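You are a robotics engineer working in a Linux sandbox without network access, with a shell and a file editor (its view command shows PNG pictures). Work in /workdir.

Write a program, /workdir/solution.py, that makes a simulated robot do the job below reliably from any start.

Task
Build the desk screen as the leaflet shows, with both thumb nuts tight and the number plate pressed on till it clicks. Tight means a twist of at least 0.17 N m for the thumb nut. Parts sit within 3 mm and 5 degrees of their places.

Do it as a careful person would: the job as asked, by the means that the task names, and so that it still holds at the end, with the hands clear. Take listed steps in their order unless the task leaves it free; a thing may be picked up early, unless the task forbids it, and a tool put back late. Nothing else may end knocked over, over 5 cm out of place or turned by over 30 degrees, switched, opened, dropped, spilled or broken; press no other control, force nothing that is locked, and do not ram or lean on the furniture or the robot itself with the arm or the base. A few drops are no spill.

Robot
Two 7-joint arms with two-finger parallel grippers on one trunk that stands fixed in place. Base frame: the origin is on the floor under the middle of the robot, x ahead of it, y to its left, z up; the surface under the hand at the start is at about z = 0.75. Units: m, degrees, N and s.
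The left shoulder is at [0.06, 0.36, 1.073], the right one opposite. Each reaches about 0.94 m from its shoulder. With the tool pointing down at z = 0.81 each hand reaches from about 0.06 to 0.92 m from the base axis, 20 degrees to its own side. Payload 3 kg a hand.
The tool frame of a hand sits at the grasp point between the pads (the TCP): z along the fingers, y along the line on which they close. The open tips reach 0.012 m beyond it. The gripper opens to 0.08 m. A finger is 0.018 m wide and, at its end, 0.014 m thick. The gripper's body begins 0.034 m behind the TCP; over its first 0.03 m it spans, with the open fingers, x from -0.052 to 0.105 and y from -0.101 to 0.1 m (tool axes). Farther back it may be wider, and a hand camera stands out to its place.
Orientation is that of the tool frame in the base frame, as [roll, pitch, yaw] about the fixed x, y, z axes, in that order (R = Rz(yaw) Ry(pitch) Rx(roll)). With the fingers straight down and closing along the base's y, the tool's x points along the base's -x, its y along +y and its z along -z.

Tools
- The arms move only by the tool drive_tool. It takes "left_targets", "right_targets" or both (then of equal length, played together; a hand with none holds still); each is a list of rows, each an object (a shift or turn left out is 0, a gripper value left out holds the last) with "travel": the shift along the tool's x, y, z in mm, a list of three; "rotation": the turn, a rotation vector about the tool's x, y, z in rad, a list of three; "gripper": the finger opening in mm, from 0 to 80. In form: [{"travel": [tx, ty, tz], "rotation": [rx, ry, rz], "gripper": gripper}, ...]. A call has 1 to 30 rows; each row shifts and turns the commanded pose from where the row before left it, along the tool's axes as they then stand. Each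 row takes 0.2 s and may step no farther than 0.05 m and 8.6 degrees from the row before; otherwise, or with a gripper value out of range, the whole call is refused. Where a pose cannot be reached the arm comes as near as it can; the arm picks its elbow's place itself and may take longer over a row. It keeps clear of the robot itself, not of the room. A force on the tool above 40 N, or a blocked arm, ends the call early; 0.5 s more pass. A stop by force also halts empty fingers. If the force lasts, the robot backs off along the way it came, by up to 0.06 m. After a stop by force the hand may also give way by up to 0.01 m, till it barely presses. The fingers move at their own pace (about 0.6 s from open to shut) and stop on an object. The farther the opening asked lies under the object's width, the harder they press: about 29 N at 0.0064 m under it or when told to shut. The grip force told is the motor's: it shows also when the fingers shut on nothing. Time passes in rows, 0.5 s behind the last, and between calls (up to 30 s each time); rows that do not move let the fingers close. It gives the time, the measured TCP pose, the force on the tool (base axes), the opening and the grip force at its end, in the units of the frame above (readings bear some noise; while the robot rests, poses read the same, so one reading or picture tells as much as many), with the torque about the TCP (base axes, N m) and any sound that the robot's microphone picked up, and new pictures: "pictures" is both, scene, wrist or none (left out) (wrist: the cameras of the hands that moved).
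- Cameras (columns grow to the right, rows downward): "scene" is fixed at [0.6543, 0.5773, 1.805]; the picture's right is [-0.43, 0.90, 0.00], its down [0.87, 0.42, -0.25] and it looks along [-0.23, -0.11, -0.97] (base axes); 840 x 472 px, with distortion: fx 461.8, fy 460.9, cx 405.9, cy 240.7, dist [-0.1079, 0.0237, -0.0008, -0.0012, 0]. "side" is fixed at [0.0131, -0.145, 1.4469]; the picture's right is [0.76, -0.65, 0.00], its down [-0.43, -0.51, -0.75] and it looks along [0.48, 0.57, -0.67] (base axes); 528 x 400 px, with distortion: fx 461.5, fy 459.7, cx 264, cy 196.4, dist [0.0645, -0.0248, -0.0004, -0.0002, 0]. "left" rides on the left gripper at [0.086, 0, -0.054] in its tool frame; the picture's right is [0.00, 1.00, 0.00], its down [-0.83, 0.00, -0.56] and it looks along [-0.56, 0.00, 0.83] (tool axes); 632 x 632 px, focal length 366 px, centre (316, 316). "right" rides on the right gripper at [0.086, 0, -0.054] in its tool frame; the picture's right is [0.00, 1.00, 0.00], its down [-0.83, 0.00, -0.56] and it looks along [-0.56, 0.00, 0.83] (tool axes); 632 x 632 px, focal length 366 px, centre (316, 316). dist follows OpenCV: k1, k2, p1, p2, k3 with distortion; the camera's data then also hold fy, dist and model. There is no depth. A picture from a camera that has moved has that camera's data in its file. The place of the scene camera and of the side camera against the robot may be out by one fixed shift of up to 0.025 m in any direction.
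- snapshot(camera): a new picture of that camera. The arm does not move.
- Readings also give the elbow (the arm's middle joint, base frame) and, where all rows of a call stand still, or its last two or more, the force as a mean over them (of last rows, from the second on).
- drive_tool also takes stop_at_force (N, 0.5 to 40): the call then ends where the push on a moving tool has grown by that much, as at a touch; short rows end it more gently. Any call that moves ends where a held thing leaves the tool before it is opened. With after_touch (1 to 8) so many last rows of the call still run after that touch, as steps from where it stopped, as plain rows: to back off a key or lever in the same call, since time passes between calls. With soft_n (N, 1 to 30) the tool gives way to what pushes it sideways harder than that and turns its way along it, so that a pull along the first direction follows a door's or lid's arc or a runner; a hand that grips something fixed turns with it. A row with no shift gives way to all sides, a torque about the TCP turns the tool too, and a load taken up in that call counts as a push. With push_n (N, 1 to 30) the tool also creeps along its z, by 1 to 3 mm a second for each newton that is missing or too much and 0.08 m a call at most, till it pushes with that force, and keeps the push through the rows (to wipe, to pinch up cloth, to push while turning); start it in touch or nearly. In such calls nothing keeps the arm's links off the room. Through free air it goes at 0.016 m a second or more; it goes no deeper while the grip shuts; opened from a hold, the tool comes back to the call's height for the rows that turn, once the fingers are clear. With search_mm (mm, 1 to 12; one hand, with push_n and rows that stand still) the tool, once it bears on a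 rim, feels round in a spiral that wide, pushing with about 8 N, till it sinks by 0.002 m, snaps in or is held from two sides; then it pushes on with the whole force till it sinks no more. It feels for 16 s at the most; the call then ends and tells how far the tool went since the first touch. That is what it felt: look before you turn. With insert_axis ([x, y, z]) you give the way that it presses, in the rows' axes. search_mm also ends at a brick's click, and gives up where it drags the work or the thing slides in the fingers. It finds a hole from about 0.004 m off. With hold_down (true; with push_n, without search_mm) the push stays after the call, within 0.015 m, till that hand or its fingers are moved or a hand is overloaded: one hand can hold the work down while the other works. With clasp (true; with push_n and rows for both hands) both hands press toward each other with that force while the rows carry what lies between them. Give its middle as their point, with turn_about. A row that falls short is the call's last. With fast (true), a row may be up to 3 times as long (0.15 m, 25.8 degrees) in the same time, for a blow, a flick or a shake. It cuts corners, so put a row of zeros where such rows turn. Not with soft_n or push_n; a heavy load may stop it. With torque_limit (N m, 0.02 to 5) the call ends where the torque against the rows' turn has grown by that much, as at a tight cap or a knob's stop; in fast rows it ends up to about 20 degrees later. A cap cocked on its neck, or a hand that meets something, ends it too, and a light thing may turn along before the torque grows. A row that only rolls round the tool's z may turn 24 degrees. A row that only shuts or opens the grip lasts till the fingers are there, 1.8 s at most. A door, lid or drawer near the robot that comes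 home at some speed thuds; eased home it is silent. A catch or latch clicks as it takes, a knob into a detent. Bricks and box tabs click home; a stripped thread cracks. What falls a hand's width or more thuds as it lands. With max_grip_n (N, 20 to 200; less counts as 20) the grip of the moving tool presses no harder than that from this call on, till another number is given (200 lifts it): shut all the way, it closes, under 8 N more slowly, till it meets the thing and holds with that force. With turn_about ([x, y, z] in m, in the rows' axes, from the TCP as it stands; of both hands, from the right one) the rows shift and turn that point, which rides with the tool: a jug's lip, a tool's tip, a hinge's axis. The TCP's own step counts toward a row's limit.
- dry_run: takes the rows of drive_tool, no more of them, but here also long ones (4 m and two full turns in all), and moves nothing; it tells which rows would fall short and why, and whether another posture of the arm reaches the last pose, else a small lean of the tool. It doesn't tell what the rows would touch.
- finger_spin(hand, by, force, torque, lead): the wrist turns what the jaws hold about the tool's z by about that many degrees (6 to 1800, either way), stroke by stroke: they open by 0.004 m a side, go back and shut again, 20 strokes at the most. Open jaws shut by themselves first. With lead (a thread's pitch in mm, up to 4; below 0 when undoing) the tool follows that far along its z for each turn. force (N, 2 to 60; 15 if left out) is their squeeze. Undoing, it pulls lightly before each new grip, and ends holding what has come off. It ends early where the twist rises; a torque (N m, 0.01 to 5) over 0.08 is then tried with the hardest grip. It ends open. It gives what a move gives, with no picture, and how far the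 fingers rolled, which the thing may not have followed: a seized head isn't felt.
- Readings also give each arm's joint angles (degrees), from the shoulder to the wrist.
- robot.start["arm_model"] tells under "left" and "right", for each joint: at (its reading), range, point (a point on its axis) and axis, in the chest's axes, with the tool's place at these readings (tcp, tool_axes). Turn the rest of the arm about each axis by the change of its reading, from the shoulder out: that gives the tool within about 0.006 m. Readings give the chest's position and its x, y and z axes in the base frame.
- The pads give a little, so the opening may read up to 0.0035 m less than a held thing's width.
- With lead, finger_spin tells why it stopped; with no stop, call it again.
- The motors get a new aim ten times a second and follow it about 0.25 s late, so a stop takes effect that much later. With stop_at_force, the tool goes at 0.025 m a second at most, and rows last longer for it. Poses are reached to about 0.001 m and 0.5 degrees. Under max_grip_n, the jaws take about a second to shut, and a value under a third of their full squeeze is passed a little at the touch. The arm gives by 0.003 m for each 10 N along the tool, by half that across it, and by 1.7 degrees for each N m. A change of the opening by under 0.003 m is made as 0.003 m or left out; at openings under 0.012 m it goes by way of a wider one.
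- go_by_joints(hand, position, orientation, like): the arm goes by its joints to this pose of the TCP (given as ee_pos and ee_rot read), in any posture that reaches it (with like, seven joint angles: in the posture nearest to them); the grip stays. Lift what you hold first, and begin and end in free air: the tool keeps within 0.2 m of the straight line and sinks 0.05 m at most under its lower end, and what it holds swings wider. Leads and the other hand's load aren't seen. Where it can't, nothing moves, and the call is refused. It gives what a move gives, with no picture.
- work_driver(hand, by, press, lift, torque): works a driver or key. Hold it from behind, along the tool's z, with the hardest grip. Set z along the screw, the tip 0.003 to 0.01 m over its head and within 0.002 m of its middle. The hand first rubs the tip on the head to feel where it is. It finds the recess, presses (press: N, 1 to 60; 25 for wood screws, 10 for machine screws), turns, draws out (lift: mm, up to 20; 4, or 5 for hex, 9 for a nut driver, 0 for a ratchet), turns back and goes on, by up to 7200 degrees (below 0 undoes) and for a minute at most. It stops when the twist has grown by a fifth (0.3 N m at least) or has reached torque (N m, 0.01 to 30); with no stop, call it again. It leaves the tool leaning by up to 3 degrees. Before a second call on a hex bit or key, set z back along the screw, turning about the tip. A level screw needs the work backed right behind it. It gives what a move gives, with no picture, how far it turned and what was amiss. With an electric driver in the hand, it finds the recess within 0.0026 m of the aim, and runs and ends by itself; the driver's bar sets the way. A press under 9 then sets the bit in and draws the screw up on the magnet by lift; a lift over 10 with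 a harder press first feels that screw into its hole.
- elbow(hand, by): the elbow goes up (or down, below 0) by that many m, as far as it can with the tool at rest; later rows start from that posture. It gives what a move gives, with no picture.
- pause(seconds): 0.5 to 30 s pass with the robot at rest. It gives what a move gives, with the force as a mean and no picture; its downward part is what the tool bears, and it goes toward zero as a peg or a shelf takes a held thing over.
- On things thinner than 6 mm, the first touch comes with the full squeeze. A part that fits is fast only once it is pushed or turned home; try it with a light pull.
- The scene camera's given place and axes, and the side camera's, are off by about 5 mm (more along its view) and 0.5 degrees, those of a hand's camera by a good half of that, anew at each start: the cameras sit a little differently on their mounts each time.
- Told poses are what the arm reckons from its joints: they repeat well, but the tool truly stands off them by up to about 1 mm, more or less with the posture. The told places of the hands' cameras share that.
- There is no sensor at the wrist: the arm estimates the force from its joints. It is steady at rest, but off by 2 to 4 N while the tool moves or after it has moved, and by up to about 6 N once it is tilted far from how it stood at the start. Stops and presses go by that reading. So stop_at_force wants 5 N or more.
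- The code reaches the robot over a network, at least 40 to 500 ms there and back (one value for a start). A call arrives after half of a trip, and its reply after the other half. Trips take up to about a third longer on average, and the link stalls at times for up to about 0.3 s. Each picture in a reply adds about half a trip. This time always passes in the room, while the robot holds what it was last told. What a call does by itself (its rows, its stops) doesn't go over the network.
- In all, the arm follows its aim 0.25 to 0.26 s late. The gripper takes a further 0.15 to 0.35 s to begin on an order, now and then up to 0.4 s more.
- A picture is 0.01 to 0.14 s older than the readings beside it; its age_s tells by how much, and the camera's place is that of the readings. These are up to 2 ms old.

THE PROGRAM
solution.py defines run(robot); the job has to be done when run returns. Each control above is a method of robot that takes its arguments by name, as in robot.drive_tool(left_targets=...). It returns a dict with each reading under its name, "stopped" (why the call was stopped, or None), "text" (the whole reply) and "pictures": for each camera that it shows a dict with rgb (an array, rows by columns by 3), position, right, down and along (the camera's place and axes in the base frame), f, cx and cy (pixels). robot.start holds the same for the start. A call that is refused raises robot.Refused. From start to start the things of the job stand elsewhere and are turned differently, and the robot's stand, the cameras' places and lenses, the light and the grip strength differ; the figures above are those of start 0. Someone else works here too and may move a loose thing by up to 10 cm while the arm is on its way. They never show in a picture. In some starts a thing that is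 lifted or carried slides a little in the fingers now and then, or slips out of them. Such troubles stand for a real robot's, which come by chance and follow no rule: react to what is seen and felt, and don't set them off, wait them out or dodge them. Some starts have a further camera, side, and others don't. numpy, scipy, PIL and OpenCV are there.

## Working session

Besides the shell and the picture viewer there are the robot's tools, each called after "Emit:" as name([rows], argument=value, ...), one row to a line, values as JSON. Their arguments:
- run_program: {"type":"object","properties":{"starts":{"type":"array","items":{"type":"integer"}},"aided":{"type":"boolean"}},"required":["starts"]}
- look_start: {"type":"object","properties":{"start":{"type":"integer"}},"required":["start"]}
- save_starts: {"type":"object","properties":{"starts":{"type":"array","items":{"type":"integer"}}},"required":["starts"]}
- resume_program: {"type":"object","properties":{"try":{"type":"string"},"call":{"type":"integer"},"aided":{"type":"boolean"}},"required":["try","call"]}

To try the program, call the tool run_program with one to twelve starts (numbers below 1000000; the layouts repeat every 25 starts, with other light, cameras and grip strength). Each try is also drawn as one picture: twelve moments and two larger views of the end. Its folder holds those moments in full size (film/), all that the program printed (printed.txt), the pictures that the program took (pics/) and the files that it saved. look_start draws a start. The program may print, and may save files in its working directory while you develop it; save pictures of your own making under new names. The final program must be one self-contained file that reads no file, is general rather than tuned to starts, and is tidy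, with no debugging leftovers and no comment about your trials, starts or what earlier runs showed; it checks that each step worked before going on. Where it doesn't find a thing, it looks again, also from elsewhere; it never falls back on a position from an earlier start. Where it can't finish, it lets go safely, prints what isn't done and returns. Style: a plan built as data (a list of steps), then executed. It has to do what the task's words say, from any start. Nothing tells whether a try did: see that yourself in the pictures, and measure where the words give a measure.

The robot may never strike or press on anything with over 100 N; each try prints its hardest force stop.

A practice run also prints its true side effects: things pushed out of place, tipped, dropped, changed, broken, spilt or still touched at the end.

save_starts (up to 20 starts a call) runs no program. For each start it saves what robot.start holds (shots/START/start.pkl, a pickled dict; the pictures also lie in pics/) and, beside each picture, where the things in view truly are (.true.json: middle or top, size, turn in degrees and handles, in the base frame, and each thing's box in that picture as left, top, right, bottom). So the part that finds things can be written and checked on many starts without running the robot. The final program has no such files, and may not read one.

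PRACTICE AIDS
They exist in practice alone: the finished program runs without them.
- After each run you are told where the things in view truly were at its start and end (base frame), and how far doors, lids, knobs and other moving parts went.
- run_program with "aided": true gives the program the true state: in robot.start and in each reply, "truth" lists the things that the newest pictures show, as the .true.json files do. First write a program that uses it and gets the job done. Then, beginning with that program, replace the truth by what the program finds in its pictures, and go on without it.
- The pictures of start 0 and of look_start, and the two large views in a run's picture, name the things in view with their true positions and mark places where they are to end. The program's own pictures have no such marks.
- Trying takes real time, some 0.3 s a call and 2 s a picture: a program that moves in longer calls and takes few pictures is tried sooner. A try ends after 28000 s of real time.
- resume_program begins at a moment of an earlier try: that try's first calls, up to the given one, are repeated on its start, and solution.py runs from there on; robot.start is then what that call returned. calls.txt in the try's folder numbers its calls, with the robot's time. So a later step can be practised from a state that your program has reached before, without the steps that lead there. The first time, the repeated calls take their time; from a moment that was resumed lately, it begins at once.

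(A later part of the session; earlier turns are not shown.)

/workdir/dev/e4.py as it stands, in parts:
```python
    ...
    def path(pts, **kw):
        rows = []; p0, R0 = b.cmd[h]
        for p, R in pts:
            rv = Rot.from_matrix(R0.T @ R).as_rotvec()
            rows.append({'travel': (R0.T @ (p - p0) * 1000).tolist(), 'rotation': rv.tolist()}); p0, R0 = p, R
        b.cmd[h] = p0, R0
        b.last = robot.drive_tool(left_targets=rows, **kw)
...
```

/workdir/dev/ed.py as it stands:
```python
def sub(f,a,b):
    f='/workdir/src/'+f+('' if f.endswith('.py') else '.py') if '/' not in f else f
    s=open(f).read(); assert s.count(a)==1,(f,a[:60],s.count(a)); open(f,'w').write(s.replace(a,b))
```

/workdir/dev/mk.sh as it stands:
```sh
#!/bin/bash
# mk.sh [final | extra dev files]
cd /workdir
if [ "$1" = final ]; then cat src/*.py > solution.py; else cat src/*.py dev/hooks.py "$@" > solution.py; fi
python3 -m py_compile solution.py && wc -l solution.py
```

```bash
cd /workdir && cat src/h_* src/i_*
```

```text
# ---------------------------------------------------------------- taking and placing

NUDGES = ((0, 0), (0, 0), (1.2, 0), (-1.2, 0), (0, 1.0), (0, -1.0))
TIGHT = 0.28        # N m on a thumb nut, well over the 0.17 that it must have


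def fit_grip(cell, view, part, starts, span):
    """Mark and pose of a held part's best fit from those starts (along, down, pitch); staying put is favoured."""
    was, found = part.pose, []
    for along, down, pitch in starts:
        part.pose = was.stepped(vec(along, 0, -down, 0, pitch, 0), was.inv.p)
        mark = locate([view], part, cell.known(), span, axes=())
        found.append((mark - 0.12 * any((along, down, pitch)), part.pose))
    part.pose = was
    return max(found, key=lambda fit: fit[0])


def measure_grip(cell, view, part):
    """Measures how a held part sits between the pads, searching widely if it has slid; tells whether it was seen."""
    span = 4, 0, 4, 0, 2, 0
    mark, pose = fit_grip(cell, view, part, itertools.product([0], range(0, 25, 6), [0]), span)
    if mark < 0.45:
        mark, pose = fit_grip(cell, view, part, itertools.product((-7, 0, 7), range(0, 25, 6), range(-16, 17, 4)), span)
    if mark > 0.3:
        part.pose = pose
    return mark > 0.3


def slid_by(cell, view, part):
    """How much lower than believed a held part hangs in the fingers."""
    _, pose = fit_grip(cell, view, part, itertools.product([0], range(0, 25, 4), [0]), (1.5, 0, 2, 0, 0, 0))
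    return -pose.step_from(part.pose, pivot_of(part))[2]


def has_slid(cell, view, nut):
    """Whether a held nut sits otherwise than it was taken."""
    was = nut.pose
    slide([view], nut, cell.known(), (0, 0, 6, 0, 0, 0))
    mark, moved = support([view], nut, cell.known(), ()), np.linalg.norm(nut.pose.p - was.p)
    nut.pose = was
    return mark < 0.2 or moved > 1.5 + 0.3 * cell.retries


def watch(cell, arm):
    """A picture of the screen by the other hand, with its place corrected by what it shows."""
    view = arm.other.look()
    if not cell.orient(view):
        cell.foot.strayed = True
        raise Trouble('the screen is not where it was')
    return view


def pick(cell, arm, part, grip):
    """Measures a part and closes the fingers on it."""
    yaw, above = heading(part.pose @ grip), part.height - part.grasp + 32
    if part.shape in (POST, NUT):
        cell.study(arm, [yaw], [(part, [min(part.height, POST_TOP) * EZ])])
    else:
        cell.study(arm, [yaw - 90, yaw + 90], [(part, part.ends(part.height))])
    tool = part.pose @ grip
    if arm.limb_room(tool, [(p.shape, p.pose) for p in cell.standing()]) < 70:
        arm.square_up(tool)
    cell.check(arm.look(tool.raised(above), part.width + 14), part)
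    arm.settle(tool.raised(above), np.zeros((1, 3)), 0.5)
    part.strayed = True
    if arm.feel(tool, 8):
        raise Trouble(f'the hand met something over the {part.name}')
    arm.grip(0)
    if not -4 < arm.opening - part.width < 2:
        raise Trouble(f'the {part.name} is not in the fingers')
    part.origin, part.pose = part.pose, Pose(arm.pose.inv(tool.p) * (1, 0, 1)) @ grip.inv
    part.holder, part.strayed, arm.held = arm, False, part


def take(cell, part):
    """Chooses an arm and a place for a part, measures that place and picks the part up."""
    transfer = best_transfer(cell, part)
    arm, place = transfer.arm, transfer.place
    cell.calibrate(arm)
    sights = [(guide, [spot]) for guide, spot in guides_of(cell, part, place)]
    cell.study(arm, [heading(cell.foot.pose @ place @ transfer.grip)], sights)
    if not part.holder:
        pick(cell, arm, part, transfer.grip)
        lift(cell, arm)
    return arm, place


def lift(cell, arm):
    """Lifts the held part a little; if it slides in the fingers, it is set down again to be taken anew."""
    part, low = arm.held, arm.aim
    arm.feel(low.raised(25), 15, picture=True)
    drop = slid_by(cell, arm.view(), part)
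    if drop > 4.5 + cell.retries:
        arm.feel(low.raised(min(drop, 25) - 3))
        let_go(arm)
        part.pose, part.strayed = part.origin, True
        raise Trouble(f'the {part.name} slid in the fingers')
    arm.glide(arm.between(arm.aim, low.raised(45)))


def let_go(arm):
    """Opens the fingers and draws the hand up and off."""
    part = arm.part_with()
    arm.grip(part.width + 14)
    arm.glide(arm.between(arm.aim, arm.aim.raised(part.height - part.grasp + 35), 20))


def put_back(arm):
    """Sets the held part down where it was taken from."""
    part = arm.held
    tool = part.origin @ part.pose.inv
    arm.travel(tool.raised(45))
    arm.settle(tool.raised(24), part.pose(part.ends(0)), 0.5)
    arm.feel(tool.raised(-3))
    let_go(arm)
    part.pose, part.strayed = part.origin, True


def regauge(cell, arm, watched):
    """Measures the grip by the watching hand's camera or by the hand's own, which shows of a panel only its height."""
    part = arm.held
    view = watch(cell, arm) if watched else arm.look()
    if watched or part.shape not in PANELS:
        return measure_grip(cell, view, part)
    drop = slid_by(cell, view, part)
    part.pose = part.pose @ Pose(-drop * (drop > 3) * EZ)
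    return True


def hover(cell, arm, place, watched):
    """Holds the part over its guides and measures how it sits, and a post's socket too."""
    part = arm.held
    arm.travel(seat_of(cell, part, place).raised(part.entry + (14 if watched else 26)) @ part.pose.inv)
    seen = watched and part.shape not in PANELS and regauge(cell, arm, False)
    seen = regauge(cell, arm, watched) or seen
    if not seen and cell.retries < 2:
        raise Trouble(f'the {part.name} is not to be seen in the fingers')
    if part.shape is POST:
        cell.measure(arm.last_view, cell.foot, (2, 2, 0, 0, 0, 0.5))


def post_lookout(cell, arm, place):
    """Brings the held part high over its seat and the other hand to where it can watch; tells whether it can."""
    part = arm.held
    arm.travel(seat_of(cell, part, place).raised(part.entry + 40) @ part.pose.inv)
    lookout = cell.lookout(arm.other, part, part.ends(0))
    if lookout:
        arm.other.glide(arm.other.route(lookout), opening=80)
        regauge(cell, arm, True)
    return bool(lookout)


def enter(cell, arm, tool, watched):
    """Feels the held part into its guides; tells whether it went in, and did not catch with one end and tip."""
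    part, held = arm.held, arm.held.pose
    arm.settle(tool.raised(part.entry + 4), held(part.ends(0)), 0.5)
    if arm.feel(tool.raised(max(part.entry - 5, 3))):
        return False
    if part.shape is not POST:
        regauge(cell, arm, watched)
    return abs(part.pose.step_from(held)[4]) < 0.6 + 0.2 * cell.retries


def lower(cell, arm, place, watched=False):
    """Lowers the held part into its guides until it rests on its seat."""
    part = arm.held
    for nudge in NUDGES:
        hover(cell, arm, place, watched)
        seat = seat_of(cell, part, place)
        tool = seat @ flat(*nudge, 0) @ part.pose.inv
        proud = lambda: (arm.pose @ part.pose).p[2] - seat.p[2]
        if enter(cell, arm, tool, watched):
            if not arm.feel(tool.raised(-4)) or proud() > 1.5:
                regauge(cell, arm, watched)
            if proud() < 4:
                return seat
        arm.feel(tool.raised(part.entry + 14), 15)
    raise Trouble(f'the {part.name} does not go in')


def leave_fitted(arm, seat):
    part = arm.held
    part.fitted, part.floor = True, seat.p[2]
    let_go(arm)
    part.pose = seat


def check_height(cell, arm, part, watched):
    """Makes sure, by a picture from the side, that a part stands on its seat."""
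    if not watched:
        across = [cell.foot.pose.yaw + 90, cell.foot.pose.yaw - 90]
        arm.travel(cell.vantage(arm, across, part, part.ends(part.height)), opening=80)
    view, seat = watch(cell, arm if watched else arm.other), part.pose
    slide([view], part, cell.known(), (0, 1.5, 2, 0, 0, 0))
    mark = support([view], part, cell.known(), (2,))
    part.pose = seat
    if mark < 0.3 - 0.04 * cell.retries:
        raise Trouble(f'the {part.name} is not to be seen in its place')


# ---------------------------------------------------------------- the steps

def find_kit(cell, _):
    cell.survey()


def shift_foot(cell, foot):
    """Shifts the foot a little if the arms would lack reach or room."""
    shift = best_foot_shift(cell)
    if shift is None:
        return
    arm = shift.arm
    cell.calibrate(arm)
    pick(cell, arm, foot, shift.grip)
    start, end = arm.aim, shift.place @ foot.pose.inv
    try:
        arm.glide([*arm.between(start, start.raised(10), 3), *arm.between(start.raised(10), end.raised(10), 8)])
    finally:
        if arm.held:
            arm.feel(arm.aim.raised(start.p[2] - arm.aim.p[2]), 15)
            let_go(arm)
        left_at, foot.pose = foot.pose, foot.origin
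        cell.move_to(foot, flat(*left_at.p[:2], TABLE, left_at.yaw))
    cell.search(foot)


def stand_post(cell, post):
    if not post.fitted:
        arm, place = take(cell, post)
        leave_fitted(arm, lower(cell, arm, place))
    arm = cell.calibrated_arm(post.pose.p)
    cell.study(arm, [heading(arm.aim)], [(post, [POST_TOP * EZ])])


def slot_in(cell, part):
    arm, watched = cell.calibrated_arm(cell.foot.pose.p), False
    if not part.fitted:
        arm, place = take(cell, part)
        watched = post_lookout(cell, arm, place)
        leave_fitted(arm, lower(cell, arm, place, watched))
    check_height(cell, arm, part, watched)


def take_level(cell, nut):
    """Takes a nut; one that has strayed may lie aslant, so it is first set down flat in its place on the board."""
    arm, place = take(cell, nut)
    home = cell.base_of(nut).pose(nut.home.p)
    if np.linalg.norm(nut.origin.p - home) < 6:
        return arm, place
    nut.origin = flat(*home, arm.bearing(home) - heading(nut.pose.inv))
    put_back(arm)
    nut.floor, nut.strayed = TABLE + BOARD_TOP, False
    return take(cell, nut)


def thread_takes(arm):
    """Gives the held nut three quarters of a turn; if that does not draw it down, it is turned back."""
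    before = arm.pose.p[2]
    arm.twist(270, push_n=4)
    if before - arm.pose.p[2] > 0.15:
        return True
    arm.twist(-270, push_n=2)
    return False


def start_nut(cell, nut):
    """Sets a nut on its stud and starts the thread without letting go."""
    arm, place = take_level(cell, nut)
    place = wound_back(cell, arm, place)
    for nudge in NUDGES:
        view = arm.look(seat_of(cell, nut, place).raised(30) @ nut.pose.inv)
        if has_slid(cell, view, nut):
            break
        cell.measure(view, guides_of(cell, nut, place)[0][0], (2, 2, 0, 0, 0, 0.5), sure=0.33)
        seat = seat_of(cell, nut, place)
        tool = seat @ flat(*nudge, 0) @ nut.pose.inv
        arm.settle(tool.raised(nut.entry + 5), nut.pose.p[None], 0.4)
        arm.feel(tool, 5)
        if 3 < arm.pose.p[2] - tool.p[2] < nut.entry + 0.2 + 0.1 * cell.retries and thread_takes(arm):
            arm.part_with()
            nut.pose, nut.floor, nut.fitted = seat, seat.p[2], True
            return arm
        arm.feel(tool.raised(30), 15)
    put_back(arm)
    raise Trouble(f'the {nut.name} has to be taken anew')


def wound_back(cell, arm, place):
    """A nut's place, turned so that the wrist has most of its range ahead of it."""
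    seat = cell.foot.pose @ place
    return place @ flat(0, 0, 0, arm.bearing(seat.p) + 140 - 45 * arm.side - heading(seat @ arm.held.pose.inv))


def reach_nut(cell, nut):
    """Brings open fingers round a nut that is on its stud."""
    arm = cell.calibrated_arm(nut.pose.p)
    tool = Pose((*nut.pose.p[:2], nut.floor + nut.grasp + 2), pointing(arm.bearing(nut.pose.p)))
    arm.travel(tool.raised(40), opening=nut.width + 14)
    if arm.feel(tool, 8):
        raise Trouble(f'the hand met something over the {nut.name}')
    return arm


def screw_on(cell, nut):
    arm = reach_nut(cell, nut) if nut.fitted else start_nut(cell, nut)
    for spin, turns in enumerate((2, 2, 2.5, 1, 1, 1)):
        reply = cell.note(cell.robot.finger_spin(hand=arm.hand, by=360 * turns, force=15, torque=TIGHT, lead=1.0))
        arm.reckon_anew()
        if reply['stopped'] or spin >= 2:
            arm.grip(0)
            if arm.opening < nut.width - 5:
                nut.pose, nut.floor, nut.fitted, nut.strayed = flat(*nut.pose.p[:2], TABLE), TABLE, False, True
                raise Trouble(f'the {nut.name} came off its stud')
            resisted = 'torque' in (arm.twist(24, 1.5, torque_limit=TIGHT + 0.04) or '')
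            arm.grip(nut.width + 14)
            if resisted:
                break
    else:
        raise Trouble(f'the {nut.name} does not get tight')
    arm.glide(arm.between(arm.aim, arm.aim.raised(35), 20))
    cell.study(arm, [heading(arm.aim)], [(nut, [nut.height * EZ])])


def press_on(cell, plate):
    arm, watched = cell.calibrated_arm(cell.foot.pose.p), False
    if not plate.fitted:
        arm, place = take(cell, plate)
        watched = post_lookout(cell, arm, place)
        cell.sounds.clear()
        seat = lower(cell, arm, place, watched)
        for push in (24, 28, 30):
            arm.call([{}] * 14, push_n=push)
            if cell.sounds:
                break
        else:
            raise Trouble(f'the {plate.name} does not click')
        arm.call([{}] * 8, push_n=2)
        leave_fitted(arm, seat)
    check_height(cell, arm, plate, watched)


def clear_hands(cell, _):
    cell.make_way(None)


# ---------------------------------------------------------------- the plan

@dataclass(frozen=True)
class Step:
    what: str
    job: object
    part: str = None
    attempts: int = 6


PLAN = [
    Step('find the kit', find_kit, attempts=2),
    Step('bring the foot within reach', shift_foot, 'foot'),
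    Step('stand the first post in its socket', stand_post, 'first post'),
    Step('stand the second post in its socket', stand_post, 'second post'),
    Step('leave the hands room beside the screen', shift_foot, 'foot'),
    Step('slide the pin board into the grooves', slot_in, 'pin board'),
    Step('slide the joining rail onto the pin board', slot_in, 'joining rail'),
    Step('slide the frosted pane into the joining rail', slot_in, 'frosted pane'),
    Step('lay the top rail over the studs', slot_in, 'top rail'),
    Step('screw the first thumb nut tight', screw_on, 'first thumb nut'),
    Step('screw the second thumb nut tight', screw_on, 'second thumb nut'),
    Step('press the number plate on till it clicks', press_on, 'number plate'),
    Step('take the hands clear', clear_hands, attempts=2),
]


def back_off(cell):
    """Brings both hands clear of the work."""
    for arm in cell.arms.values():
        arm.reckon_anew()
        if not arm.held and arm.opening < arm.gape - 3:
            arm.grip(arm.gape)
        arm.rise()


def carry_out(cell, step):
    """Does a step; after trouble it backs off, looks for what has strayed and tries again."""
    for cell.retries in range(step.attempts):
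        try:
            if cell.retries:
                back_off(cell)
                for part in [p for p in cell.standing() if p.strayed]:
                    cell.search(part)
            step.job(cell, cell.parts.get(step.part))
            return True
        except Exception as trouble:
            print(f'While trying to {step.what}: {trouble}')
    return False


def give_up(cell):
    """Sets down what is held and takes the hands away, as far as that can be done."""
    moves = [partial(back_off, cell), *(partial(put_back, arm) for arm in cell.arms.values() if arm.held),
             partial(cell.make_way, None)]
    for move in moves:
        with suppress(Exception):
            move()


def run(robot):
    cell = Cell(robot)
    for index, step in enumerate(PLAN):
        if not carry_out(cell, step):
            give_up(cell)
            print('Not done:', '; '.join(left.what for left in PLAN[index:-1]) or step.what)
            return
    print('The desk screen is built.')
```

```bash
cd /workdir && cat dev/ed.py && python3 - <<'E'
import sys; sys.path.insert(0,'dev')
from ed import sub
sub('f_cell',"""        best = self.SURE + (0 if part is self.foot else 0.2 - 0.03 * self.retries), None, None
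""","""        best = self.SURE + (0 if part is self.foot else 0.2), None, None
""")
sub('f_cell',"""(5, 4, 0, 0, 0, 1.5)) + 0.15 * (guess in expected)""","""(5, 4, 0, 0, 0, 1.5)) + (0.15 + 0.03 * self.retries) * (guess in expected)""")
E
awk 'length>120' src/*.py; dev/mk.sh final; cat dev/hooks.py; ls -d tries/* runs/* 2>/dev/null | tail -5; ls
```

```text
def sub(f,a,b):
    f='/workdir/src/'+f+('' if f.endswith('.py') else '.py') if '/' not in f else f
    s=open(f).read(); assert s.count(a)==1,(f,a[:60],s.count(a)); open(f,'w').write(s.replace(a,b))
            mark = locate([view], trial, others, (5, 4, 0, 0, 0, 1.5)) + (0.15 + 0.03 * self.retries) * (guess in expected)
1827 solution.py


# ======== DEV HOOKS
import pickle, time
np.set_printoptions(precision=2, suppress=True, linewidth=220)
_print = print
def print(*a, **k):
    with open('log.txt', 'a') as f: _print(*a, file=f)
    if k.get('loud') or not str(a[0]).startswith('['): _print(*a)
def restore(cell, run, last=999):
    import glob
    for f in sorted(glob.glob(f'/workdir/runs/{run}/v*.pkl'))[:last]:
        d = pickle.load(open(f, 'rb')); cell.arms[d['hand']].mount = Pose(*d['mount'])
    for k, (pose, floor, holder, fitted, board) in d['state'].items():
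        p = cell.parts[k]; p.pose = None if pose is None else Pose(*pose); p.floor = floor; p.holder = cell.arms.get(holder); p.fitted = fitted; p.board = board
        if p.holder: p.holder.held = p
    for arm in cell.arms.values(): arm.calibrated = True; arm.view()
DEV = {'n': 0, 'cell': None, 'save': True}
def clock(): return f"[{DEV['cell'].reading['clock']:6.1f} #{DEV.get('calls',0)}]" if DEV['cell'] else ''
def fmt(p): return f'{p.p} y{p.yaw:.2f} t{p.tilt:.2f}'
def _wrap(obj, name, after):
    orig = getattr(obj, name) if not isinstance(obj, dict) else obj[name]
    def f(*a, **k):
        r = orig(*a, **k); after(r, *a, **k); return r
    if isinstance(obj, dict): obj[name] = f
    else: setattr(obj, name, f)
def _init(r, self, robot):
    DEV['cell'] = self
_wrap(Cell, '__init__', _init)
def _note(r, self, reply):
    DEV['calls'] = DEV.get('calls', 0) + 1
    extra = [l for l in reply['text'].split('\n') if not l.startswith(('left_', 'right_', 'chest', 'clock', 'left joints', 'right joints', 'truth'))]
    if extra: print(clock(), 'TEXT', ' | '.join(extra)[:420], *[(h[0], self.arms[h].pose.p, self.arms[h].force) for h in HANDS if self.arms[h].held])
    if reply.get('truth'):
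        for o in reply['truth']:
            if 'size' not in o: continue
            old = DEV.setdefault('truth', {}).setdefault(o['name'], [])
            c = np.array(o['centre']) * 1000
            if not any(np.linalg.norm(c - x) < 2.5 for x in old):
                old.append(c)
                if DEV['calls'] > 1: print(clock(), 'truth', o['name'], c, o['yaw'], o['tilt'])
_wrap(Cell, 'note', _note)
def _view(r, self):
    DEV['n'] += 1; r.id = DEV['n']
    c = self.cell
    state = {n: (None if p.pose is None else (p.pose.p, p.pose.R), p.floor, p.holder.hand if p.holder else None, p.fitted, p.board) for n, p in c.parts.items()}
    pic = c.reading.get('pictures', {}).get(self.hand)
    if pic is not None and DEV['save']:
        cv2.imwrite(f'v{r.id:03d}.png', pic['rgb'][:, :, ::-1])
        pickle.dump({'pic': {k: v for k, v in pic.items() if k != 'rgb'}, 'hand': self.hand, 'tools': {h: (t.p, t.R) for h, t in r.tools.items()}, 'opening': r.opening, 'mount': (self.mount.p, self.mount.R), 'state': state, 'truth': c.reading.get('truth')}, open(f'v{r.id:03d}.pkl', 'wb'))
_wrap(Arm, 'view', _view)
_locate = locate
def locate(views, part, others, *a, **k):
    was = part.pose; r = _locate(views, part, others, *a, **k)
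    print(clock(), 'locate', part.name, 'HELD' if part.holder else '', [v.id for v in views], f'q{r:.2f}', 'moved', part.pose.step_from(was, pivot_of(part)), fmt(part.pose))
    return r
_wrap(Cell, 'weigh_board', lambda r, self, view, board, guess: print(clock(), 'weigh', board.name, view.id, f'q{r:.2f}', fmt(board.pose)))
_wrap(Cell, 'calibrate', lambda r, self, arm: None if getattr(arm, 'said', 0) or setattr(arm, 'said', 1) else print(clock(), 'calibrated', arm.hand, arm.mount.step_from(CAMERA)))
_wrap(Arm, 'grip', lambda r, self, opening: print(clock(), 'grip', opening, self.opening, self.cell.reading[self.hand + '_finger_force'], self.force))
_wrap(Arm, 'feel', lambda r, self, goal, *a, **k: print(clock(), 'feel', r, 'miss', self.pose.minus(goal), 'F', self.force, 'T', self.cell.reading[self.hand + '_ft_torque'], 'q', np.round(self.cell.reading[self.hand + '_joint angles']).astype(int)))
_wrap(Arm, 'settle', lambda r, self, goal, points, *a, **k: print(clock(), 'settle', (self.pose(points) - goal(points)).ravel()))
_trouble = Trouble.__init__
def _tr(self, *a): print(clock(), 'TROUBLE', type(self).__name__, *a); _trouble(self, *a)
Trouble.__init__ = _tr

_wrap(globals(), 'best_transfer', lambda r, cell, part: print(clock(), 'TRANSFER', part.name, r.arm.hand, round(r.ease), 'place', r.place.p, 'grip', r.grip.p, round(180 - r.grip.tilt)))
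_wrap(globals(), 'lower', lambda r, cell, arm, *a: print(clock(), 'LOWERED', arm.held.name, (arm.pose @ arm.held.pose).step_from(r), arm.force))
_wrap(globals(), 'carry_out', lambda r, cell, step: print(clock(), 'STEP', step.what, r, cell.retries))
_wrap(Arm, 'twist', lambda r, self, *a, **k: print(clock(), 'twist', a, k, r and r[:70], round(heading(self.pose), 1), np.round(self.cell.reading[self.hand + '_joint angles']).astype(int)))
_wrap(Arm, 'square_up', lambda r, self, tool: print(clock(), 'SQUARED', self.hand, round(self.limb_room(tool, [(p.shape, p.pose) for p in self.cell.standing()])), np.round(self.cell.reading[self.hand + '_joint angles']).astype(int), self.pose.p - tool.p))
_sq = Arm.travel
def _travel(self, goal, **k):
    _sq(self, goal, **k)
    if abs(goal.p[2] - self.CRUISE - 60) < 1e-6: print(clock(), 'before square', np.round(self.cell.reading[self.hand + '_joint angles']).astype(int))
Arm.travel = _travel
import traceback
for _n, _s in enumerate(PLAN):
    def _job(cell, part, _j=_s.job):
        try: return _j(cell, part)
        except Trouble: raise
        except Exception: print('EXCEPTION', traceback.format_exc()); raise
    PLAN[_n] = Step(_s.what, _job, _s.part, _s.attempts)
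_wrap(globals(), 'slid_by', lambda r, cell, view, part: print(clock(), 'slid_by', part.name, round(r, 1)))
_wrap(globals(), 'has_slid', lambda r, cell, view, part: print(clock(), 'has_slid', r))
_wrap(globals(), 'thread_takes', lambda r, arm: print(clock(), 'thread_takes', r, arm.pose.p))
_support = support
def support(views, part, others, axes=(0, 1)):
    r = _support(views, part, others, axes)
    if axes == (2,): print(clock(), 'height', part.name, round(r, 2), part.pose.p[2] - part.floor)
    return r
runs/030_start13
runs/030_start2
runs/030_start21
runs/030_start4
runs/030_start7
__pycache__
dev
pics
runs
shots
solution.py
src
start0
```

```bash
cd /workdir && python3 - <<'E'
import sys; sys.path.insert(0,'dev')
from ed import sub
sub('f_cell',"""        best = self.SURE + (0 if part is self.foot else 0.2), None, None
""","""        best, favour = (self.SURE + (0 if part is self.foot else 0.2), None, None), 0.15 + 0.03 * self.retries
""")
sub('f_cell',"""(0.15 + 0.03 * self.retries) * (guess in expected)""","""favour * (guess in expected)""")
E
awk 'length>120' src/*.py; dev/mk.sh final
```

```text
1827 solution.py
```

Emit:
run_program(starts=[200,201,203,205,208,209,212,214,215,216,217,218])

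```text
start 200: the program ran to its end; ended at 1272 s after 278 calls; force stops 0; side effects: none; picture: runs/031_start200/film.png
truly, at the start (base frame, m): screen foot middle [0.499, 0.481, 0.769], turned 60.0 degrees; grooved post middle [0.501, 0.201, 0.862], turned -93.0 degrees; grooved post middle [0.581, 0.198, 0.862], turned -3.0 degrees; pin board middle [0.453, 0.842, 0.804], turned 11.0 degrees; joining rail middle [0.473, 0.739, 0.782], turned 11.0 degrees; frosted pane middle [0.464, 0.788, 0.787], turned 11.0 degrees; top rail middle [0.466, 0.103, 0.777], turned -3.0 degrees; thumb nut middle [0.448, 0.151, 0.779], turned -93.0 degrees; thumb nut middle [0.538, 0.146, 0.78], turned -93.0 degrees; number plate middle [0.386, 0.207, 0.792], turned -3.0 degrees; fittings board middle [0.469, 0.158, 0.761], turned -93.0 degrees; panel stand middle [0.463, 0.793, 0.761], turned -79.0 degrees
truly, at the end (base frame, m): screen foot middle [0.499, 0.481, 0.769], turned 60.0 degrees; grooved post middle [0.425, 0.35, 0.87], turned 59.0 degrees; grooved post middle [0.573, 0.612, 0.87], turned -121.0 degrees; pin board middle [0.499, 0.481, 0.838], turned 61.0 degrees; joining rail middle [0.499, 0.481, 0.893], turned 61.0 degrees; frosted pane middle [0.499, 0.481, 0.927], turned 61.0 degrees; top rail middle [0.5, 0.481, 0.963], turned 61.0 degrees; thumb nut middle [0.423, 0.347, 0.975], turned -17.0 degrees; thumb nut middle [0.575, 0.615, 0.975], turned -177.0 degrees; number plate middle [0.5, 0.481, 0.988], turned 60.0 degrees; panel stand middle [0.463, 0.793, 0.761], turned -79.0 degrees
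truly, parts that move: light switch rocker turns from -7 (shut) to 7 (open) degrees: 7 at the start, 7 to 7 on the way, 7 at the end
While trying to slide the frosted pane into the joining rail: the frosted pane slipped out of the fingers
While trying to screw the first thumb nut tight: the first thumb nut is not where it was
The desk screen is built.

start 201: the program ran to its end; ended at 1051 s after 242 calls; force stops 1, the hardest at 190 N; side effects: none; picture: runs/031_start201/film.png
truly, at the start (base frame, m): screen foot middle [0.476, 0.405, 0.769], turned -12.0 degrees; grooved post middle [0.515, 0.248, 0.862], turned -95.0 degrees; grooved post middle [0.594, 0.241, 0.862], turned -5.0 degrees; pin board middle [0.461, 0.825, 0.804], turned -10.0 degrees; joining rail middle [0.443, 0.721, 0.782], turned -10.0 degrees; frosted pane middle [0.452, 0.77, 0.787], turned -10.0 degrees; top rail middle [0.476, 0.151, 0.777], turned -5.0 degrees; thumb nut middle [0.46, 0.199, 0.779], turned -95.0 degrees; thumb nut middle [0.55, 0.192, 0.78], turned -95.0 degrees; number plate middle [0.4, 0.257, 0.792], turned -5.0 degrees; fittings board middle [0.481, 0.205, 0.761], turned -95.0 degrees; panel stand middle [0.452, 0.775, 0.761], turned -100.0 degrees
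truly, at the end (base frame, m): screen foot middle [0.477, 0.419, 0.769], turned -24.0 degrees; grooved post middle [0.34, 0.48, 0.869], turned -25.0 degrees; grooved post middle [0.614, 0.359, 0.869], turned 155.0 degrees; pin board middle [0.477, 0.419, 0.838], turned -24.0 degrees; joining rail middle [0.477, 0.419, 0.893], turned -24.0 degrees; frosted pane middle [0.476, 0.419, 0.927], turned -24.0 degrees; top rail middle [0.477, 0.419, 0.963], turned -24.0 degrees; thumb nut middle [0.618, 0.357, 0.975], turned 70.0 degrees; thumb nut middle [0.336, 0.481, 0.975], turned 11.0 degrees; number plate middle [0.477, 0.419, 0.988], turned -24.0 degrees; panel stand middle [0.452, 0.775, 0.761], turned -100.0 degrees
The desk screen is built.

start 203: the program ran to its end; ended at 1131 s after 262 calls; force stops 0; side effects: none; picture: runs/031_start203/film.png
truly, at the start (base frame, m): screen foot middle [0.452, 0.082, 0.769], turned 107.0 degrees; grooved post middle [0.637, -0.226, 0.862], turned -98.0 degrees; grooved post middle [0.716, -0.237, 0.862], turned -8.0 degrees; pin board middle [0.521, 0.463, 0.804], turned 17.0 degrees; joining rail middle [0.551, 0.362, 0.782], turned 17.0 degrees; frosted pane middle [0.536, 0.41, 0.787], turned 17.0 degrees; top rail middle [0.593, -0.32, 0.777], turned -8.0 degrees; thumb nut middle [0.58, -0.271, 0.779], turned -98.0 degrees; thumb nut middle [0.669, -0.284, 0.78], turned -98.0 degrees; number plate middle [0.523, -0.209, 0.792], turned -8.0 degrees; fittings board middle [0.601, -0.266, 0.761], turned -98.0 degrees; light switch rocker middle [0.935, -0.25, 1.193], turned to 7.0 degrees (shut -7.0, open 7.0); panel stand middle [0.535, 0.415, 0.761], turned -73.0 degrees; screen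 leaflet middle [0.825, 0.33, 0.883], turned -90.0 degrees
truly, at the end (base frame, m): screen foot middle [0.453, 0.081, 0.769], turned 119.0 degrees; grooved post middle [0.38, 0.212, 0.87], turned -62.0 degrees; grooved post middle [0.525, -0.05, 0.87], turned 118.0 degrees; pin board middle [0.453, 0.081, 0.838], turned -61.0 degrees; joining rail middle [0.453, 0.081, 0.893], turned -61.0 degrees; frosted pane middle [0.453, 0.081, 0.927], turned -61.0 degrees; top rail middle [0.453, 0.082, 0.963], turned 119.0 degrees; thumb nut middle [0.527, -0.053, 0.976], turned 162.0 degrees; thumb nut middle [0.378, 0.215, 0.976], turned 89.0 degrees; number plate middle [0.453, 0.082, 0.988], turned -61.0 degrees; panel stand middle [0.535, 0.415, 0.761], turned -73.0 degrees
truly, parts that move: light switch rocker turns from -7 (shut) to 7 (open) degrees: 7 at the start, 7 to 7 on the way, 7 at the end
The desk screen is built.

start 205: the program ran to its end; ended at 981 s after 226 calls; force stops 0; side effects: none; picture: runs/031_start205/film.png
truly, at the start (base frame, m): screen foot middle [0.563, 0.326, 0.769], turned 174.0 degrees; grooved post middle [0.481, 0.147, 0.862], turned -83.0 degrees; grooved post middle [0.56, 0.156, 0.862], turned 7.0 degrees; pin board middle [0.485, 0.653, 0.804], turned -22.0 degrees; joining rail middle [0.446, 0.556, 0.782], turned -22.0 degrees; frosted pane middle [0.465, 0.602, 0.787], turned -22.0 degrees; top rail middle [0.462, 0.044, 0.777], turned 7.0 degrees; thumb nut middle [0.437, 0.088, 0.779], turned -83.0 degrees; thumb nut middle [0.526, 0.099, 0.78], turned -83.0 degrees; number plate middle [0.366, 0.134, 0.792], turned 7.0 degrees; panel stand middle [0.466, 0.607, 0.761], turned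 -112.0 degrees; fittings board middle [0.456, 0.099, 0.761], turned -83.0 degrees; light switch rocker middle [0.884, 0.1, 1.193], turned to 7.0 degrees (shut -7.0, open 7.0); screen leaflet middle [0.774, 0.68, 0.883], turned -90.0 degrees
truly, at the end (base frame, m): screen foot middle [0.563, 0.326, 0.769], turned 174.0 degrees; grooved post middle [0.414, 0.34, 0.87], turned -6.0 degrees; grooved post middle [0.712, 0.311, 0.87], turned 174.0 degrees; pin board middle [0.563, 0.325, 0.838], turned -6.0 degrees; joining rail middle [0.563, 0.325, 0.893], turned -6.0 degrees; frosted pane middle [0.563, 0.325, 0.927], turned -6.0 degrees; top rail middle [0.563, 0.326, 0.963], turned -5.0 degrees; thumb nut middle [0.715, 0.31, 0.975], turned 98.0 degrees; thumb nut middle [0.41, 0.34, 0.975], turned -19.0 degrees; number plate middle [0.563, 0.326, 0.988], turned -6.0 degrees; panel stand middle [0.466, 0.607, 0.761], turned -112.0 degrees
truly, parts that move: light switch rocker turns from -7 (shut) to 7 (open) degrees: 7 at the start, 7 to 7 on the way, 7 at the end
The desk screen is built.

start 208: the program ran to its end; ended at 201 s after 47 calls; force stops 0; side effects: none; picture: runs/031_start208/film.png
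truly, at the start (base frame, m): screen foot middle [0.533, 0.094, 0.769], turned -143.0 degrees; grooved post middle [0.658, -0.185, 0.862], turned -110.0 degrees; grooved post middle [0.733, -0.212, 0.862], turned -20.0 degrees; pin board middle [0.499, 0.429, 0.804], turned -6.0 degrees; joining rail middle [0.488, 0.324, 0.782], turned -6.0 degrees; frosted pane middle [0.493, 0.374, 0.787], turned -6.0 degrees; top rail middle [0.596, -0.269, 0.777], turned -20.0 degrees; thumb nut middle [0.593, -0.218, 0.779], turned -110.0 degrees; thumb nut middle [0.678, -0.248, 0.78], turned -110.0 degrees; number plate middle [0.55, -0.146, 0.792], turned -20.0 degrees; fittings board middle [0.615, -0.217, 0.761], turned -110.0 degrees; panel stand middle [0.494, 0.379, 0.761], turned -96.0 degrees; screen leaflet middle [0.825, 0.33, 0.883], turned -90.0 degrees; light switch rocker middle [0.935, -0.25, 1.193], turned to 7.0 degrees (shut -7.0, open 7.0)
truly, at the end (base frame, m): screen foot middle [0.503, 0.065, 0.769], turned -155.0 degrees; grooved post middle [0.658, -0.185, 0.862], turned -110.0 degrees; grooved post middle [0.733, -0.212, 0.862], turned -20.0 degrees; pin board middle [0.499, 0.429, 0.804], turned -6.0 degrees; joining rail middle [0.488, 0.324, 0.782], turned -6.0 degrees; frosted pane middle [0.493, 0.374, 0.787], turned -6.0 degrees; top rail middle [0.596, -0.269, 0.777], turned -20.0 degrees; thumb nut middle [0.593, -0.218, 0.779], turned -110.0 degrees; thumb nut middle [0.678, -0.248, 0.78], turned -110.0 degrees; number plate middle [0.55, -0.146, 0.792], turned -20.0 degrees; panel stand middle [0.494, 0.379, 0.761], turned -96.0 degrees
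truly, parts that move: light switch rocker turns from -7 (shut) to 7 (open) degrees: 7 at the start, 7 to 7 on the way, 7 at the end
While trying to stand the first post in its socket: the fittings board is not where it was
While trying to stand the first post in its socket: the fittings board is not to be seen
While trying to stand the first post in its socket: the fittings board is not to be seen
While trying to stand the first post in its socket: the fittings board is not where it was
While trying to stand the first post in its socket: the fittings board is not to be seen
While trying to stand the first post in its socket: the fittings board is not to be seen
Not done: stand the first post in its socket; stand the second post in its socket; leave the hands room beside the screen; slide the pin board into the grooves; slide the joining rail onto the pin board; slide the frosted pane into the joining rail; lay the top rail over the studs; screw the first thumb nut tight; screw the second thumb nut tight; press the number plate on till it clicks

start 209: the program ran to its end; ended at 1256 s after 284 calls; force stops 0; side effects: none; picture: runs/031_start209/film.png
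truly, at the start (base frame, m): screen foot middle [0.747, -0.042, 0.769], turned -32.0 degrees; grooved post middle [0.597, -0.111, 0.862], turned -140.0 degrees; grooved post middle [0.648, -0.172, 0.862], turned -50.0 degrees; pin board middle [0.879, 0.25, 0.804], turned -25.0 degrees; joining rail middle [0.834, 0.155, 0.782], turned -25.0 degrees; frosted pane middle [0.856, 0.201, 0.787], turned -25.0 degrees; top rail middle [0.501, -0.152, 0.777], turned -50.0 degrees; thumb nut middle [0.524, -0.107, 0.779], turned -140.0 degrees; thumb nut middle [0.582, -0.175, 0.78], turned -140.0 degrees; number plate middle [0.523, -0.023, 0.792], turned -50.0 degrees; fittings board middle [0.543, -0.117, 0.761], turned -140.0 degrees
truly, at the end (base frame, m): screen foot middle [0.702, -0.041, 0.769], turned -49.0 degrees; grooved post middle [0.8, -0.155, 0.869], turned 129.0 degrees; grooved post middle [0.605, 0.073, 0.869], turned -50.0 degrees; pin board middle [0.702, -0.041, 0.838], turned -49.0 degrees; joining rail middle [0.702, -0.041, 0.893], turned -49.0 degrees; frosted pane middle [0.702, -0.041, 0.927], turned -49.0 degrees; top rail middle [0.703, -0.042, 0.963], turned -50.0 degrees; thumb nut middle [0.802, -0.158, 0.975], turned -77.0 degrees; thumb nut middle [0.602, 0.076, 0.975], turned -51.0 degrees; number plate middle [0.703, -0.042, 0.988], turned -49.0 degrees
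truly, parts that move: light switch rocker turns from -7 (shut) to 7 (open) degrees: 7 at the start, 7 to 7 on the way, 7 at the end
While trying to lay the top rail over the studs: the top rail slipped out of the fingers
The desk screen is built.

start 212: the program ran to its end; ended at 1097 s after 256 calls; force stops 0; side effects: none; picture: runs/031_start212/film.png
truly, at the start (base frame, m): screen foot middle [0.527, 0.071, 0.769], turned 134.0 degrees; grooved post middle [0.588, -0.196, 0.862], turned -80.0 degrees; grooved post middle [0.667, -0.182, 0.862], turned 10.0 degrees; pin board middle [0.534, 0.417, 0.804], turned -16.0 degrees; joining rail middle [0.504, 0.317, 0.782], turned -16.0 degrees; frosted pane middle [0.518, 0.365, 0.787], turned -16.0 degrees; top rail middle [0.576, -0.299, 0.777], turned 10.0 degrees; thumb nut middle [0.548, -0.256, 0.779], turned -80.0 degrees; thumb nut middle [0.637, -0.241, 0.78], turned -80.0 degrees; number plate middle [0.475, -0.215, 0.792], turned 10.0 degrees; screen leaflet middle [0.825, 0.33, 0.883], turned -90.0 degrees; fittings board middle [0.566, -0.245, 0.761], turned -80.0 degrees; panel stand middle [0.52, 0.369, 0.761], turned -106.0 degrees
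truly, at the end (base frame, m): screen foot middle [0.527, 0.071, 0.769], turned 134.0 degrees; grooved post middle [0.422, 0.178, 0.869], turned -46.0 degrees; grooved post middle [0.632, -0.037, 0.869], turned 133.0 degrees; pin board middle [0.527, 0.071, 0.838], turned -46.0 degrees; joining rail middle [0.527, 0.071, 0.893], turned -46.0 degrees; frosted pane middle [0.527, 0.071, 0.927], turned -46.0 degrees; top rail middle [0.527, 0.07, 0.963], turned -46.0 degrees; thumb nut middle [0.635, -0.039, 0.975], turned 175.0 degrees; thumb nut middle [0.42, 0.181, 0.975], turned 103.0 degrees; number plate middle [0.527, 0.07, 0.988], turned -46.0 degrees; panel stand middle [0.519, 0.369, 0.761], turned -106.0 degrees
truly, parts that move: light switch rocker turns from -7 (shut) to 7 (open) degrees: 7 at the start, 7 to 7 on the way, 7 at the end
While trying to lay the top rail over the studs: the top rail slipped out of the fingers
The desk screen is built.

start 214: the program ran to its end; ended at 1219 s after 251 calls; force stops 0; side effects: none; picture: runs/031_start214/film.png
truly, at the start (base frame, m): screen foot middle [0.461, 0.028, 0.769], turned 173.0 degrees; grooved post middle [0.594, -0.154, 0.862], turned -104.0 degrees; grooved post middle [0.671, -0.173, 0.862], turned -14.0 degrees; pin board middle [0.465, 0.375, 0.804], turned -17.0 degrees; joining rail middle [0.435, 0.275, 0.782], turned -17.0 degrees; frosted pane middle [0.45, 0.323, 0.787], turned -17.0 degrees; top rail middle [0.54, -0.243, 0.777], turned -14.0 degrees; thumb nut middle [0.532, -0.193, 0.779], turned -104.0 degrees; thumb nut middle [0.62, -0.215, 0.78], turned -104.0 degrees; number plate middle [0.482, -0.126, 0.792], turned -14.0 degrees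; screen leaflet middle [0.743, 0.346, 0.883], turned -90.0 degrees; fittings board middle [0.554, -0.19, 0.761], turned -104.0 degrees; panel stand middle [0.451, 0.327, 0.761], turned -107.0 degrees
truly, at the end (base frame, m): screen foot middle [0.461, 0.028, 0.769], turned 173.0 degrees; grooved post middle [0.61, 0.01, 0.87], turned 172.0 degrees; grooved post middle [0.313, 0.047, 0.87], turned -8.0 degrees; pin board middle [0.462, 0.029, 0.838], turned -7.0 degrees; joining rail middle [0.461, 0.029, 0.893], turned -7.0 degrees; frosted pane middle [0.461, 0.028, 0.927], turned -7.0 degrees; top rail middle [0.461, 0.028, 0.963], turned -7.0 degrees; thumb nut middle [0.309, 0.048, 0.975], turned -79.0 degrees; thumb nut middle [0.614, 0.009, 0.975], turned -128.0 degrees; number plate middle [0.461, 0.028, 0.988], turned -7.0 degrees; panel stand middle [0.451, 0.328, 0.761], turned -107.0 degrees
While trying to screw the first thumb nut tight: the first thumb nut is not where it was
The desk screen is built.

start 215: the program ran to its end; ended at 1113 s after 242 calls; force stops 0; side effects: none; picture: runs/031_start215/film.png
truly, at the start (base frame, m): screen foot middle [0.61, 0.065, 0.769], turned 122.0 degrees; grooved post middle [0.69, -0.215, 0.862], turned -103.0 degrees; grooved post middle [0.768, -0.232, 0.862], turned -13.0 degrees; pin board middle [0.619, 0.423, 0.804], turned 6.0 degrees; joining rail middle [0.63, 0.318, 0.782], turned 6.0 degrees; frosted pane middle [0.625, 0.368, 0.787], turned 6.0 degrees; top rail middle [0.639, -0.306, 0.777], turned -13.0 degrees; thumb nut middle [0.63, -0.256, 0.779], turned -103.0 degrees; thumb nut middle [0.718, -0.275, 0.78], turned -103.0 degrees; number plate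 middle [0.578, -0.19, 0.792], turned -13.0 degrees; fittings board middle [0.651, -0.252, 0.761], turned -103.0 degrees; panel stand middle [0.624, 0.373, 0.761], turned -84.0 degrees
truly, at the end (base frame, m): screen foot middle [0.61, 0.065, 0.769], turned 122.0 degrees; grooved post middle [0.53, 0.192, 0.869], turned -59.0 degrees; grooved post middle [0.69, -0.062, 0.869], turned 121.0 degrees; pin board middle [0.61, 0.065, 0.838], turned -58.0 degrees; joining rail middle [0.61, 0.065, 0.893], turned 122.0 degrees; frosted pane middle [0.61, 0.066, 0.927], turned -58.0 degrees; top rail middle [0.61, 0.066, 0.963], turned 122.0 degrees; thumb nut middle [0.692, -0.065, 0.975], turned 149.0 degrees; thumb nut middle [0.528, 0.196, 0.975], turned 101.0 degrees; number plate middle [0.61, 0.066, 0.988], turned 122.0 degrees
truly, parts that move: light switch rocker turns from -7 (shut) to 7 (open) degrees: 7 at the start, 7 to 7 on the way, 7 at the end
The desk screen is built.

start 216: the program ran to its end; ended at 1158 s after 253 calls; force stops 0; side effects: none; picture: runs/031_start216/film.png
truly, at the start (base frame, m): screen foot middle [0.555, 0.062, 0.769], turned 86.0 degrees; grooved post middle [0.588, -0.224, 0.862], turned -101.0 degrees; grooved post middle [0.667, -0.239, 0.862], turned -11.0 degrees; pin board middle [0.49, 0.418, 0.804], turned 10.0 degrees; joining rail middle [0.509, 0.315, 0.782], turned 10.0 degrees; frosted pane middle [0.5, 0.364, 0.787], turned 10.0 degrees; top rail middle [0.54, -0.317, 0.777], turned -11.0 degrees; thumb nut middle [0.529, -0.267, 0.779], turned -101.0 degrees; thumb nut middle [0.618, -0.284, 0.78], turned -101.0 degrees; number plate middle [0.476, -0.202, 0.792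], turned -11.0 degrees; fittings board middle [0.55, -0.263, 0.761], turned -101.0 degrees; screen leaflet middle [0.804, 0.225, 0.883], turned -88.0 degrees; panel stand middle [0.499, 0.369, 0.761], turned -80.0 degrees
truly, at the end (base frame, m): screen foot middle [0.571, 0.033, 0.769], turned 105.0 degrees; grooved post middle [0.533, 0.178, 0.87], turned -77.0 degrees; grooved post middle [0.609, -0.113, 0.869], turned 104.0 degrees; pin board middle [0.571, 0.032, 0.838], turned -75.0 degrees; joining rail middle [0.571, 0.032, 0.893], turned -75.0 degrees; frosted pane middle [0.571, 0.032, 0.927], turned -75.0 degrees; top rail middle [0.571, 0.032, 0.963], turned 105.0 degrees; thumb nut middle [0.532, 0.181, 0.975], turned 76.0 degrees; thumb nut middle [0.61, -0.116, 0.975], turned 163.0 degrees; number plate middle [0.571, 0.032, 0.988], turned -76.0 degrees; panel stand middle [0.499, 0.369, 0.761], turned -79.0 degrees
truly, parts that move: light switch rocker turns from -7 (shut) to 7 (open) degrees: 7 at the start, 7 to 7 on the way, 7 at the end
The desk screen is built.

start 217: the program ran to its end; ended at 1056 s after 250 calls; force stops 0; side effects: none; picture: runs/031_start217/film.png
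truly, at the start (base frame, m): screen foot middle [0.445, 0.424, 0.769], turned -74.0 degrees; grooved post middle [0.575, 0.124, 0.862], turned -89.0 degrees; grooved post middle [0.655, 0.125, 0.862], turned 1.0 degrees; pin board middle [0.51, 0.798, 0.804], turned 1.0 degrees; joining rail middle [0.512, 0.693, 0.782], turned 1.0 degrees; frosted pane middle [0.511, 0.743, 0.787], turned 1.0 degrees; top rail middle [0.546, 0.024, 0.777], turned 1.0 degrees; thumb nut middle [0.525, 0.07, 0.779], turned -89.0 degrees; thumb nut middle [0.615, 0.071, 0.78], turned -89.0 degrees; number plate middle [0.46, 0.122, 0.792], turned 1.0 degrees; fittings board middle [0.545, 0.079, 0.761], turned -89.0 degrees; panel stand middle [0.511, 0.748, 0.761], turned -89.0 degrees; light switch rocker middle [0.935, 0.1, 1.193], turned to 7.0 degrees (shut -7.0, open 7.0)
truly, at the end (base frame, m): screen foot middle [0.401, 0.425, 0.769], turned -98.0 degrees; grooved post middle [0.421, 0.574, 0.87], turned -99.0 degrees; grooved post middle [0.38, 0.277, 0.87], turned 81.0 degrees; pin board middle [0.401, 0.425, 0.838], turned 82.0 degrees; joining rail middle [0.401, 0.425, 0.893], turned 82.0 degrees; frosted pane middle [0.401, 0.425, 0.927], turned 82.0 degrees; top rail middle [0.401, 0.425, 0.963], turned 82.0 degrees; thumb nut middle [0.38, 0.273, 0.976], turned 73.0 degrees; thumb nut middle [0.422, 0.577, 0.975], turned -32.0 degrees; number plate middle [0.401, 0.425, 0.988], turned 82.0 degrees; panel stand middle [0.511, 0.748, 0.761], turned -89.0 degrees
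truly, parts that move: light switch rocker turns from -7 (shut) to 7 (open) degrees: 7 at the start, 7 to 7 on the way, 7 at the end
The desk screen is built.

start 218: the program ran to its end; ended at 1120 s after 259 calls; force stops 0; side effects: none; picture: runs/031_start218/film.png
truly, at the start (base frame, m): screen foot middle [0.528, -0.06, 0.769], turned -3.0 degrees; grooved post middle [0.54, -0.166, 0.862], turned -89.0 degrees; grooved post middle [0.62, -0.165, 0.862], turned 1.0 degrees; pin board middle [0.516, 0.437, 0.804], turned 17.0 degrees; joining rail middle [0.547, 0.337, 0.782], turned 17.0 degrees; frosted pane middle [0.533, 0.384, 0.787], turned 17.0 degrees; top rail middle [0.511, -0.267, 0.777], turned 1.0 degrees; thumb nut middle [0.491, -0.22, 0.779], turned -89.0 degrees; thumb nut middle [0.581, -0.219, 0.78], turned -89.0 degrees; number plate middle [0.425, -0.168, 0.792], turned 1.0 degrees; fittings board middle [0.51, -0.212, 0.761], turned -89.0 degrees; screen leaflet middle [0.825, 0.33, 0.883], turned -90.0 degrees; panel stand middle [0.531, 0.389, 0.761], turned -73.0 degrees
truly, at the end (base frame, m): screen foot middle [0.528, -0.031, 0.769], turned -3.0 degrees; grooved post middle [0.677, -0.037, 0.869], turned 176.0 degrees; grooved post middle [0.378, -0.024, 0.869], turned -3.0 degrees; pin board middle [0.527, -0.031, 0.838], turned -2.0 degrees; joining rail middle [0.527, -0.031, 0.893], turned -2.0 degrees; frosted pane middle [0.528, -0.03, 0.927], turned -2.0 degrees; top rail middle [0.527, -0.03, 0.963], turned -2.0 degrees; thumb nut middle [0.681, -0.038, 0.975], turned 92.0 degrees; thumb nut middle [0.374, -0.024, 0.975], turned 129.0 degrees; number plate middle [0.527, -0.03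, 0.988], turned -2.0 degrees; panel stand middle [0.531, 0.389, 0.761], turned -73.0 degrees
truly, parts that move: light switch rocker turns from -7 (shut) to 7 (open) degrees: 7 at the start, 7 to 7 on the way, 7 at the end
The desk screen is built.
```

```bash
cd /workdir; ls runs/031_start201 runs/031_start208 runs/031_start208/pics; grep -n -i -E "force|stop" runs/031_start201/calls.txt | cut -c1-260 | grep -v -i "stop_at" | head; head -c 1500 runs/031_start201/calls.txt
```

```text
runs/031_start201:
calls.txt
film
film.png
pics
printed.txt
solution.py

runs/031_start208:
calls.txt
film
film.png
pics
printed.txt
solution.py

runs/031_start208/pics:
000_left.json
000_left.png
000_right.json
000_right.png
000_scene.json
000_scene.png
000_side.json
000_side.png
005_left.json
005_left.png
008_right.json
008_right.png
014_left.json
014_left.png
015_left.json
015_left.png
017_left.json
017_left.png
018_left.json
018_left.png
020_left.json
020_left.png
024_left.json
024_left.png
035_left.json
035_left.png
040_right.json
040_right.png
041_right.json
041_right.png
042_right.json
042_right.png
044_right.json
044_right.png
045_right.json
045_right.png
047_right.json
047_right.png
048_right.json
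048_right.png
050_right.json
050_right.png
051_right.json
051_right.png
053_right.json
053_right.png
054_right.json
054_right.png
056_right.json
056_right.png
057_right.json
057_right.png
059_right.json
059_right.png
060_right.json
060_right.png
061_right.json
061_right.png
063_right.json
063_right.png
064_right.json
064_right.png
065_right.json
065_right.png
067_right.json
067_right.png
068_right.json
068_right.png
1 1.8 s drive_tool
2 3.0 s drive_tool
3 10.1 s drive_tool
4 11.6 s drive_tool
5 16.2 s drive_tool
6 23.9 s drive_tool
7 28.8 s drive_tool
8 37.5 s drive_tool
9 41.3 s drive_tool
10 45.1 s drive_tool
11 52.2 s drive_tool
12 53.9 s drive_tool
13 60.0 s drive_tool
14 61.3 s go_by_joints
15 67.2 s drive_tool
16 69.3 s drive_tool
17 72.7 s drive_tool
18 74.0 s drive_tool
19 76.8 s drive_tool
20 77.8 s drive_tool
21 78.7 s drive_tool
22 80.5 s drive_tool
23 86.0 s drive_tool
24 93.9 s drive_tool
25 100.4 s drive_tool
26 103.4 s drive_tool
27 107.6 s drive_tool
28 108.8 s drive_tool
29 111.5 s drive_tool
30 113.2 s drive_tool
31 117.7 s drive_tool
32 118.6 s drive_tool
33 121.5 s drive_tool
34 123.5 s drive_tool
35 125.6 s drive_tool
36 127.7 s drive_tool
37 129.7 s drive_tool
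38 132.3 s drive_tool
39 133.6 s drive_tool
40 135.7 s drive_tool
41 138.1 s drive_tool
42 145.0 s drive_tool
43 146.1 s drive_tool
44 152.9 s drive_tool
45 156.1 s drive_tool
46 159.1 s drive_tool
47 163.3 s drive_tool
48 164.6 s drive_tool
49 167.2 s drive_tool
50 169.1 s drive_tool
51 175.8 s drive_tool
52 177.4 s drive_tool
53 178.3 s drive_tool
54 181.2 s drive_tool
55 183.2 s drive_tool
56 186.0 s drive_tool
57 187.0 s drive_tool
58 189.1 s drive_tool
59 191.5 s drive_tool
60 196.2 s drive_tool
61 200.8 s drive_tool
62 207.7 s drive_tool
63 209.1 s drive_tool
64 216.6 s drive_tool
65 218.7 s drive_tool
66 220.8 s drive_tool
67 222.8 s drive_tool
68 226.7 s drive_tool
69 228.0 s drive_tool
70 230.6 s driv
```

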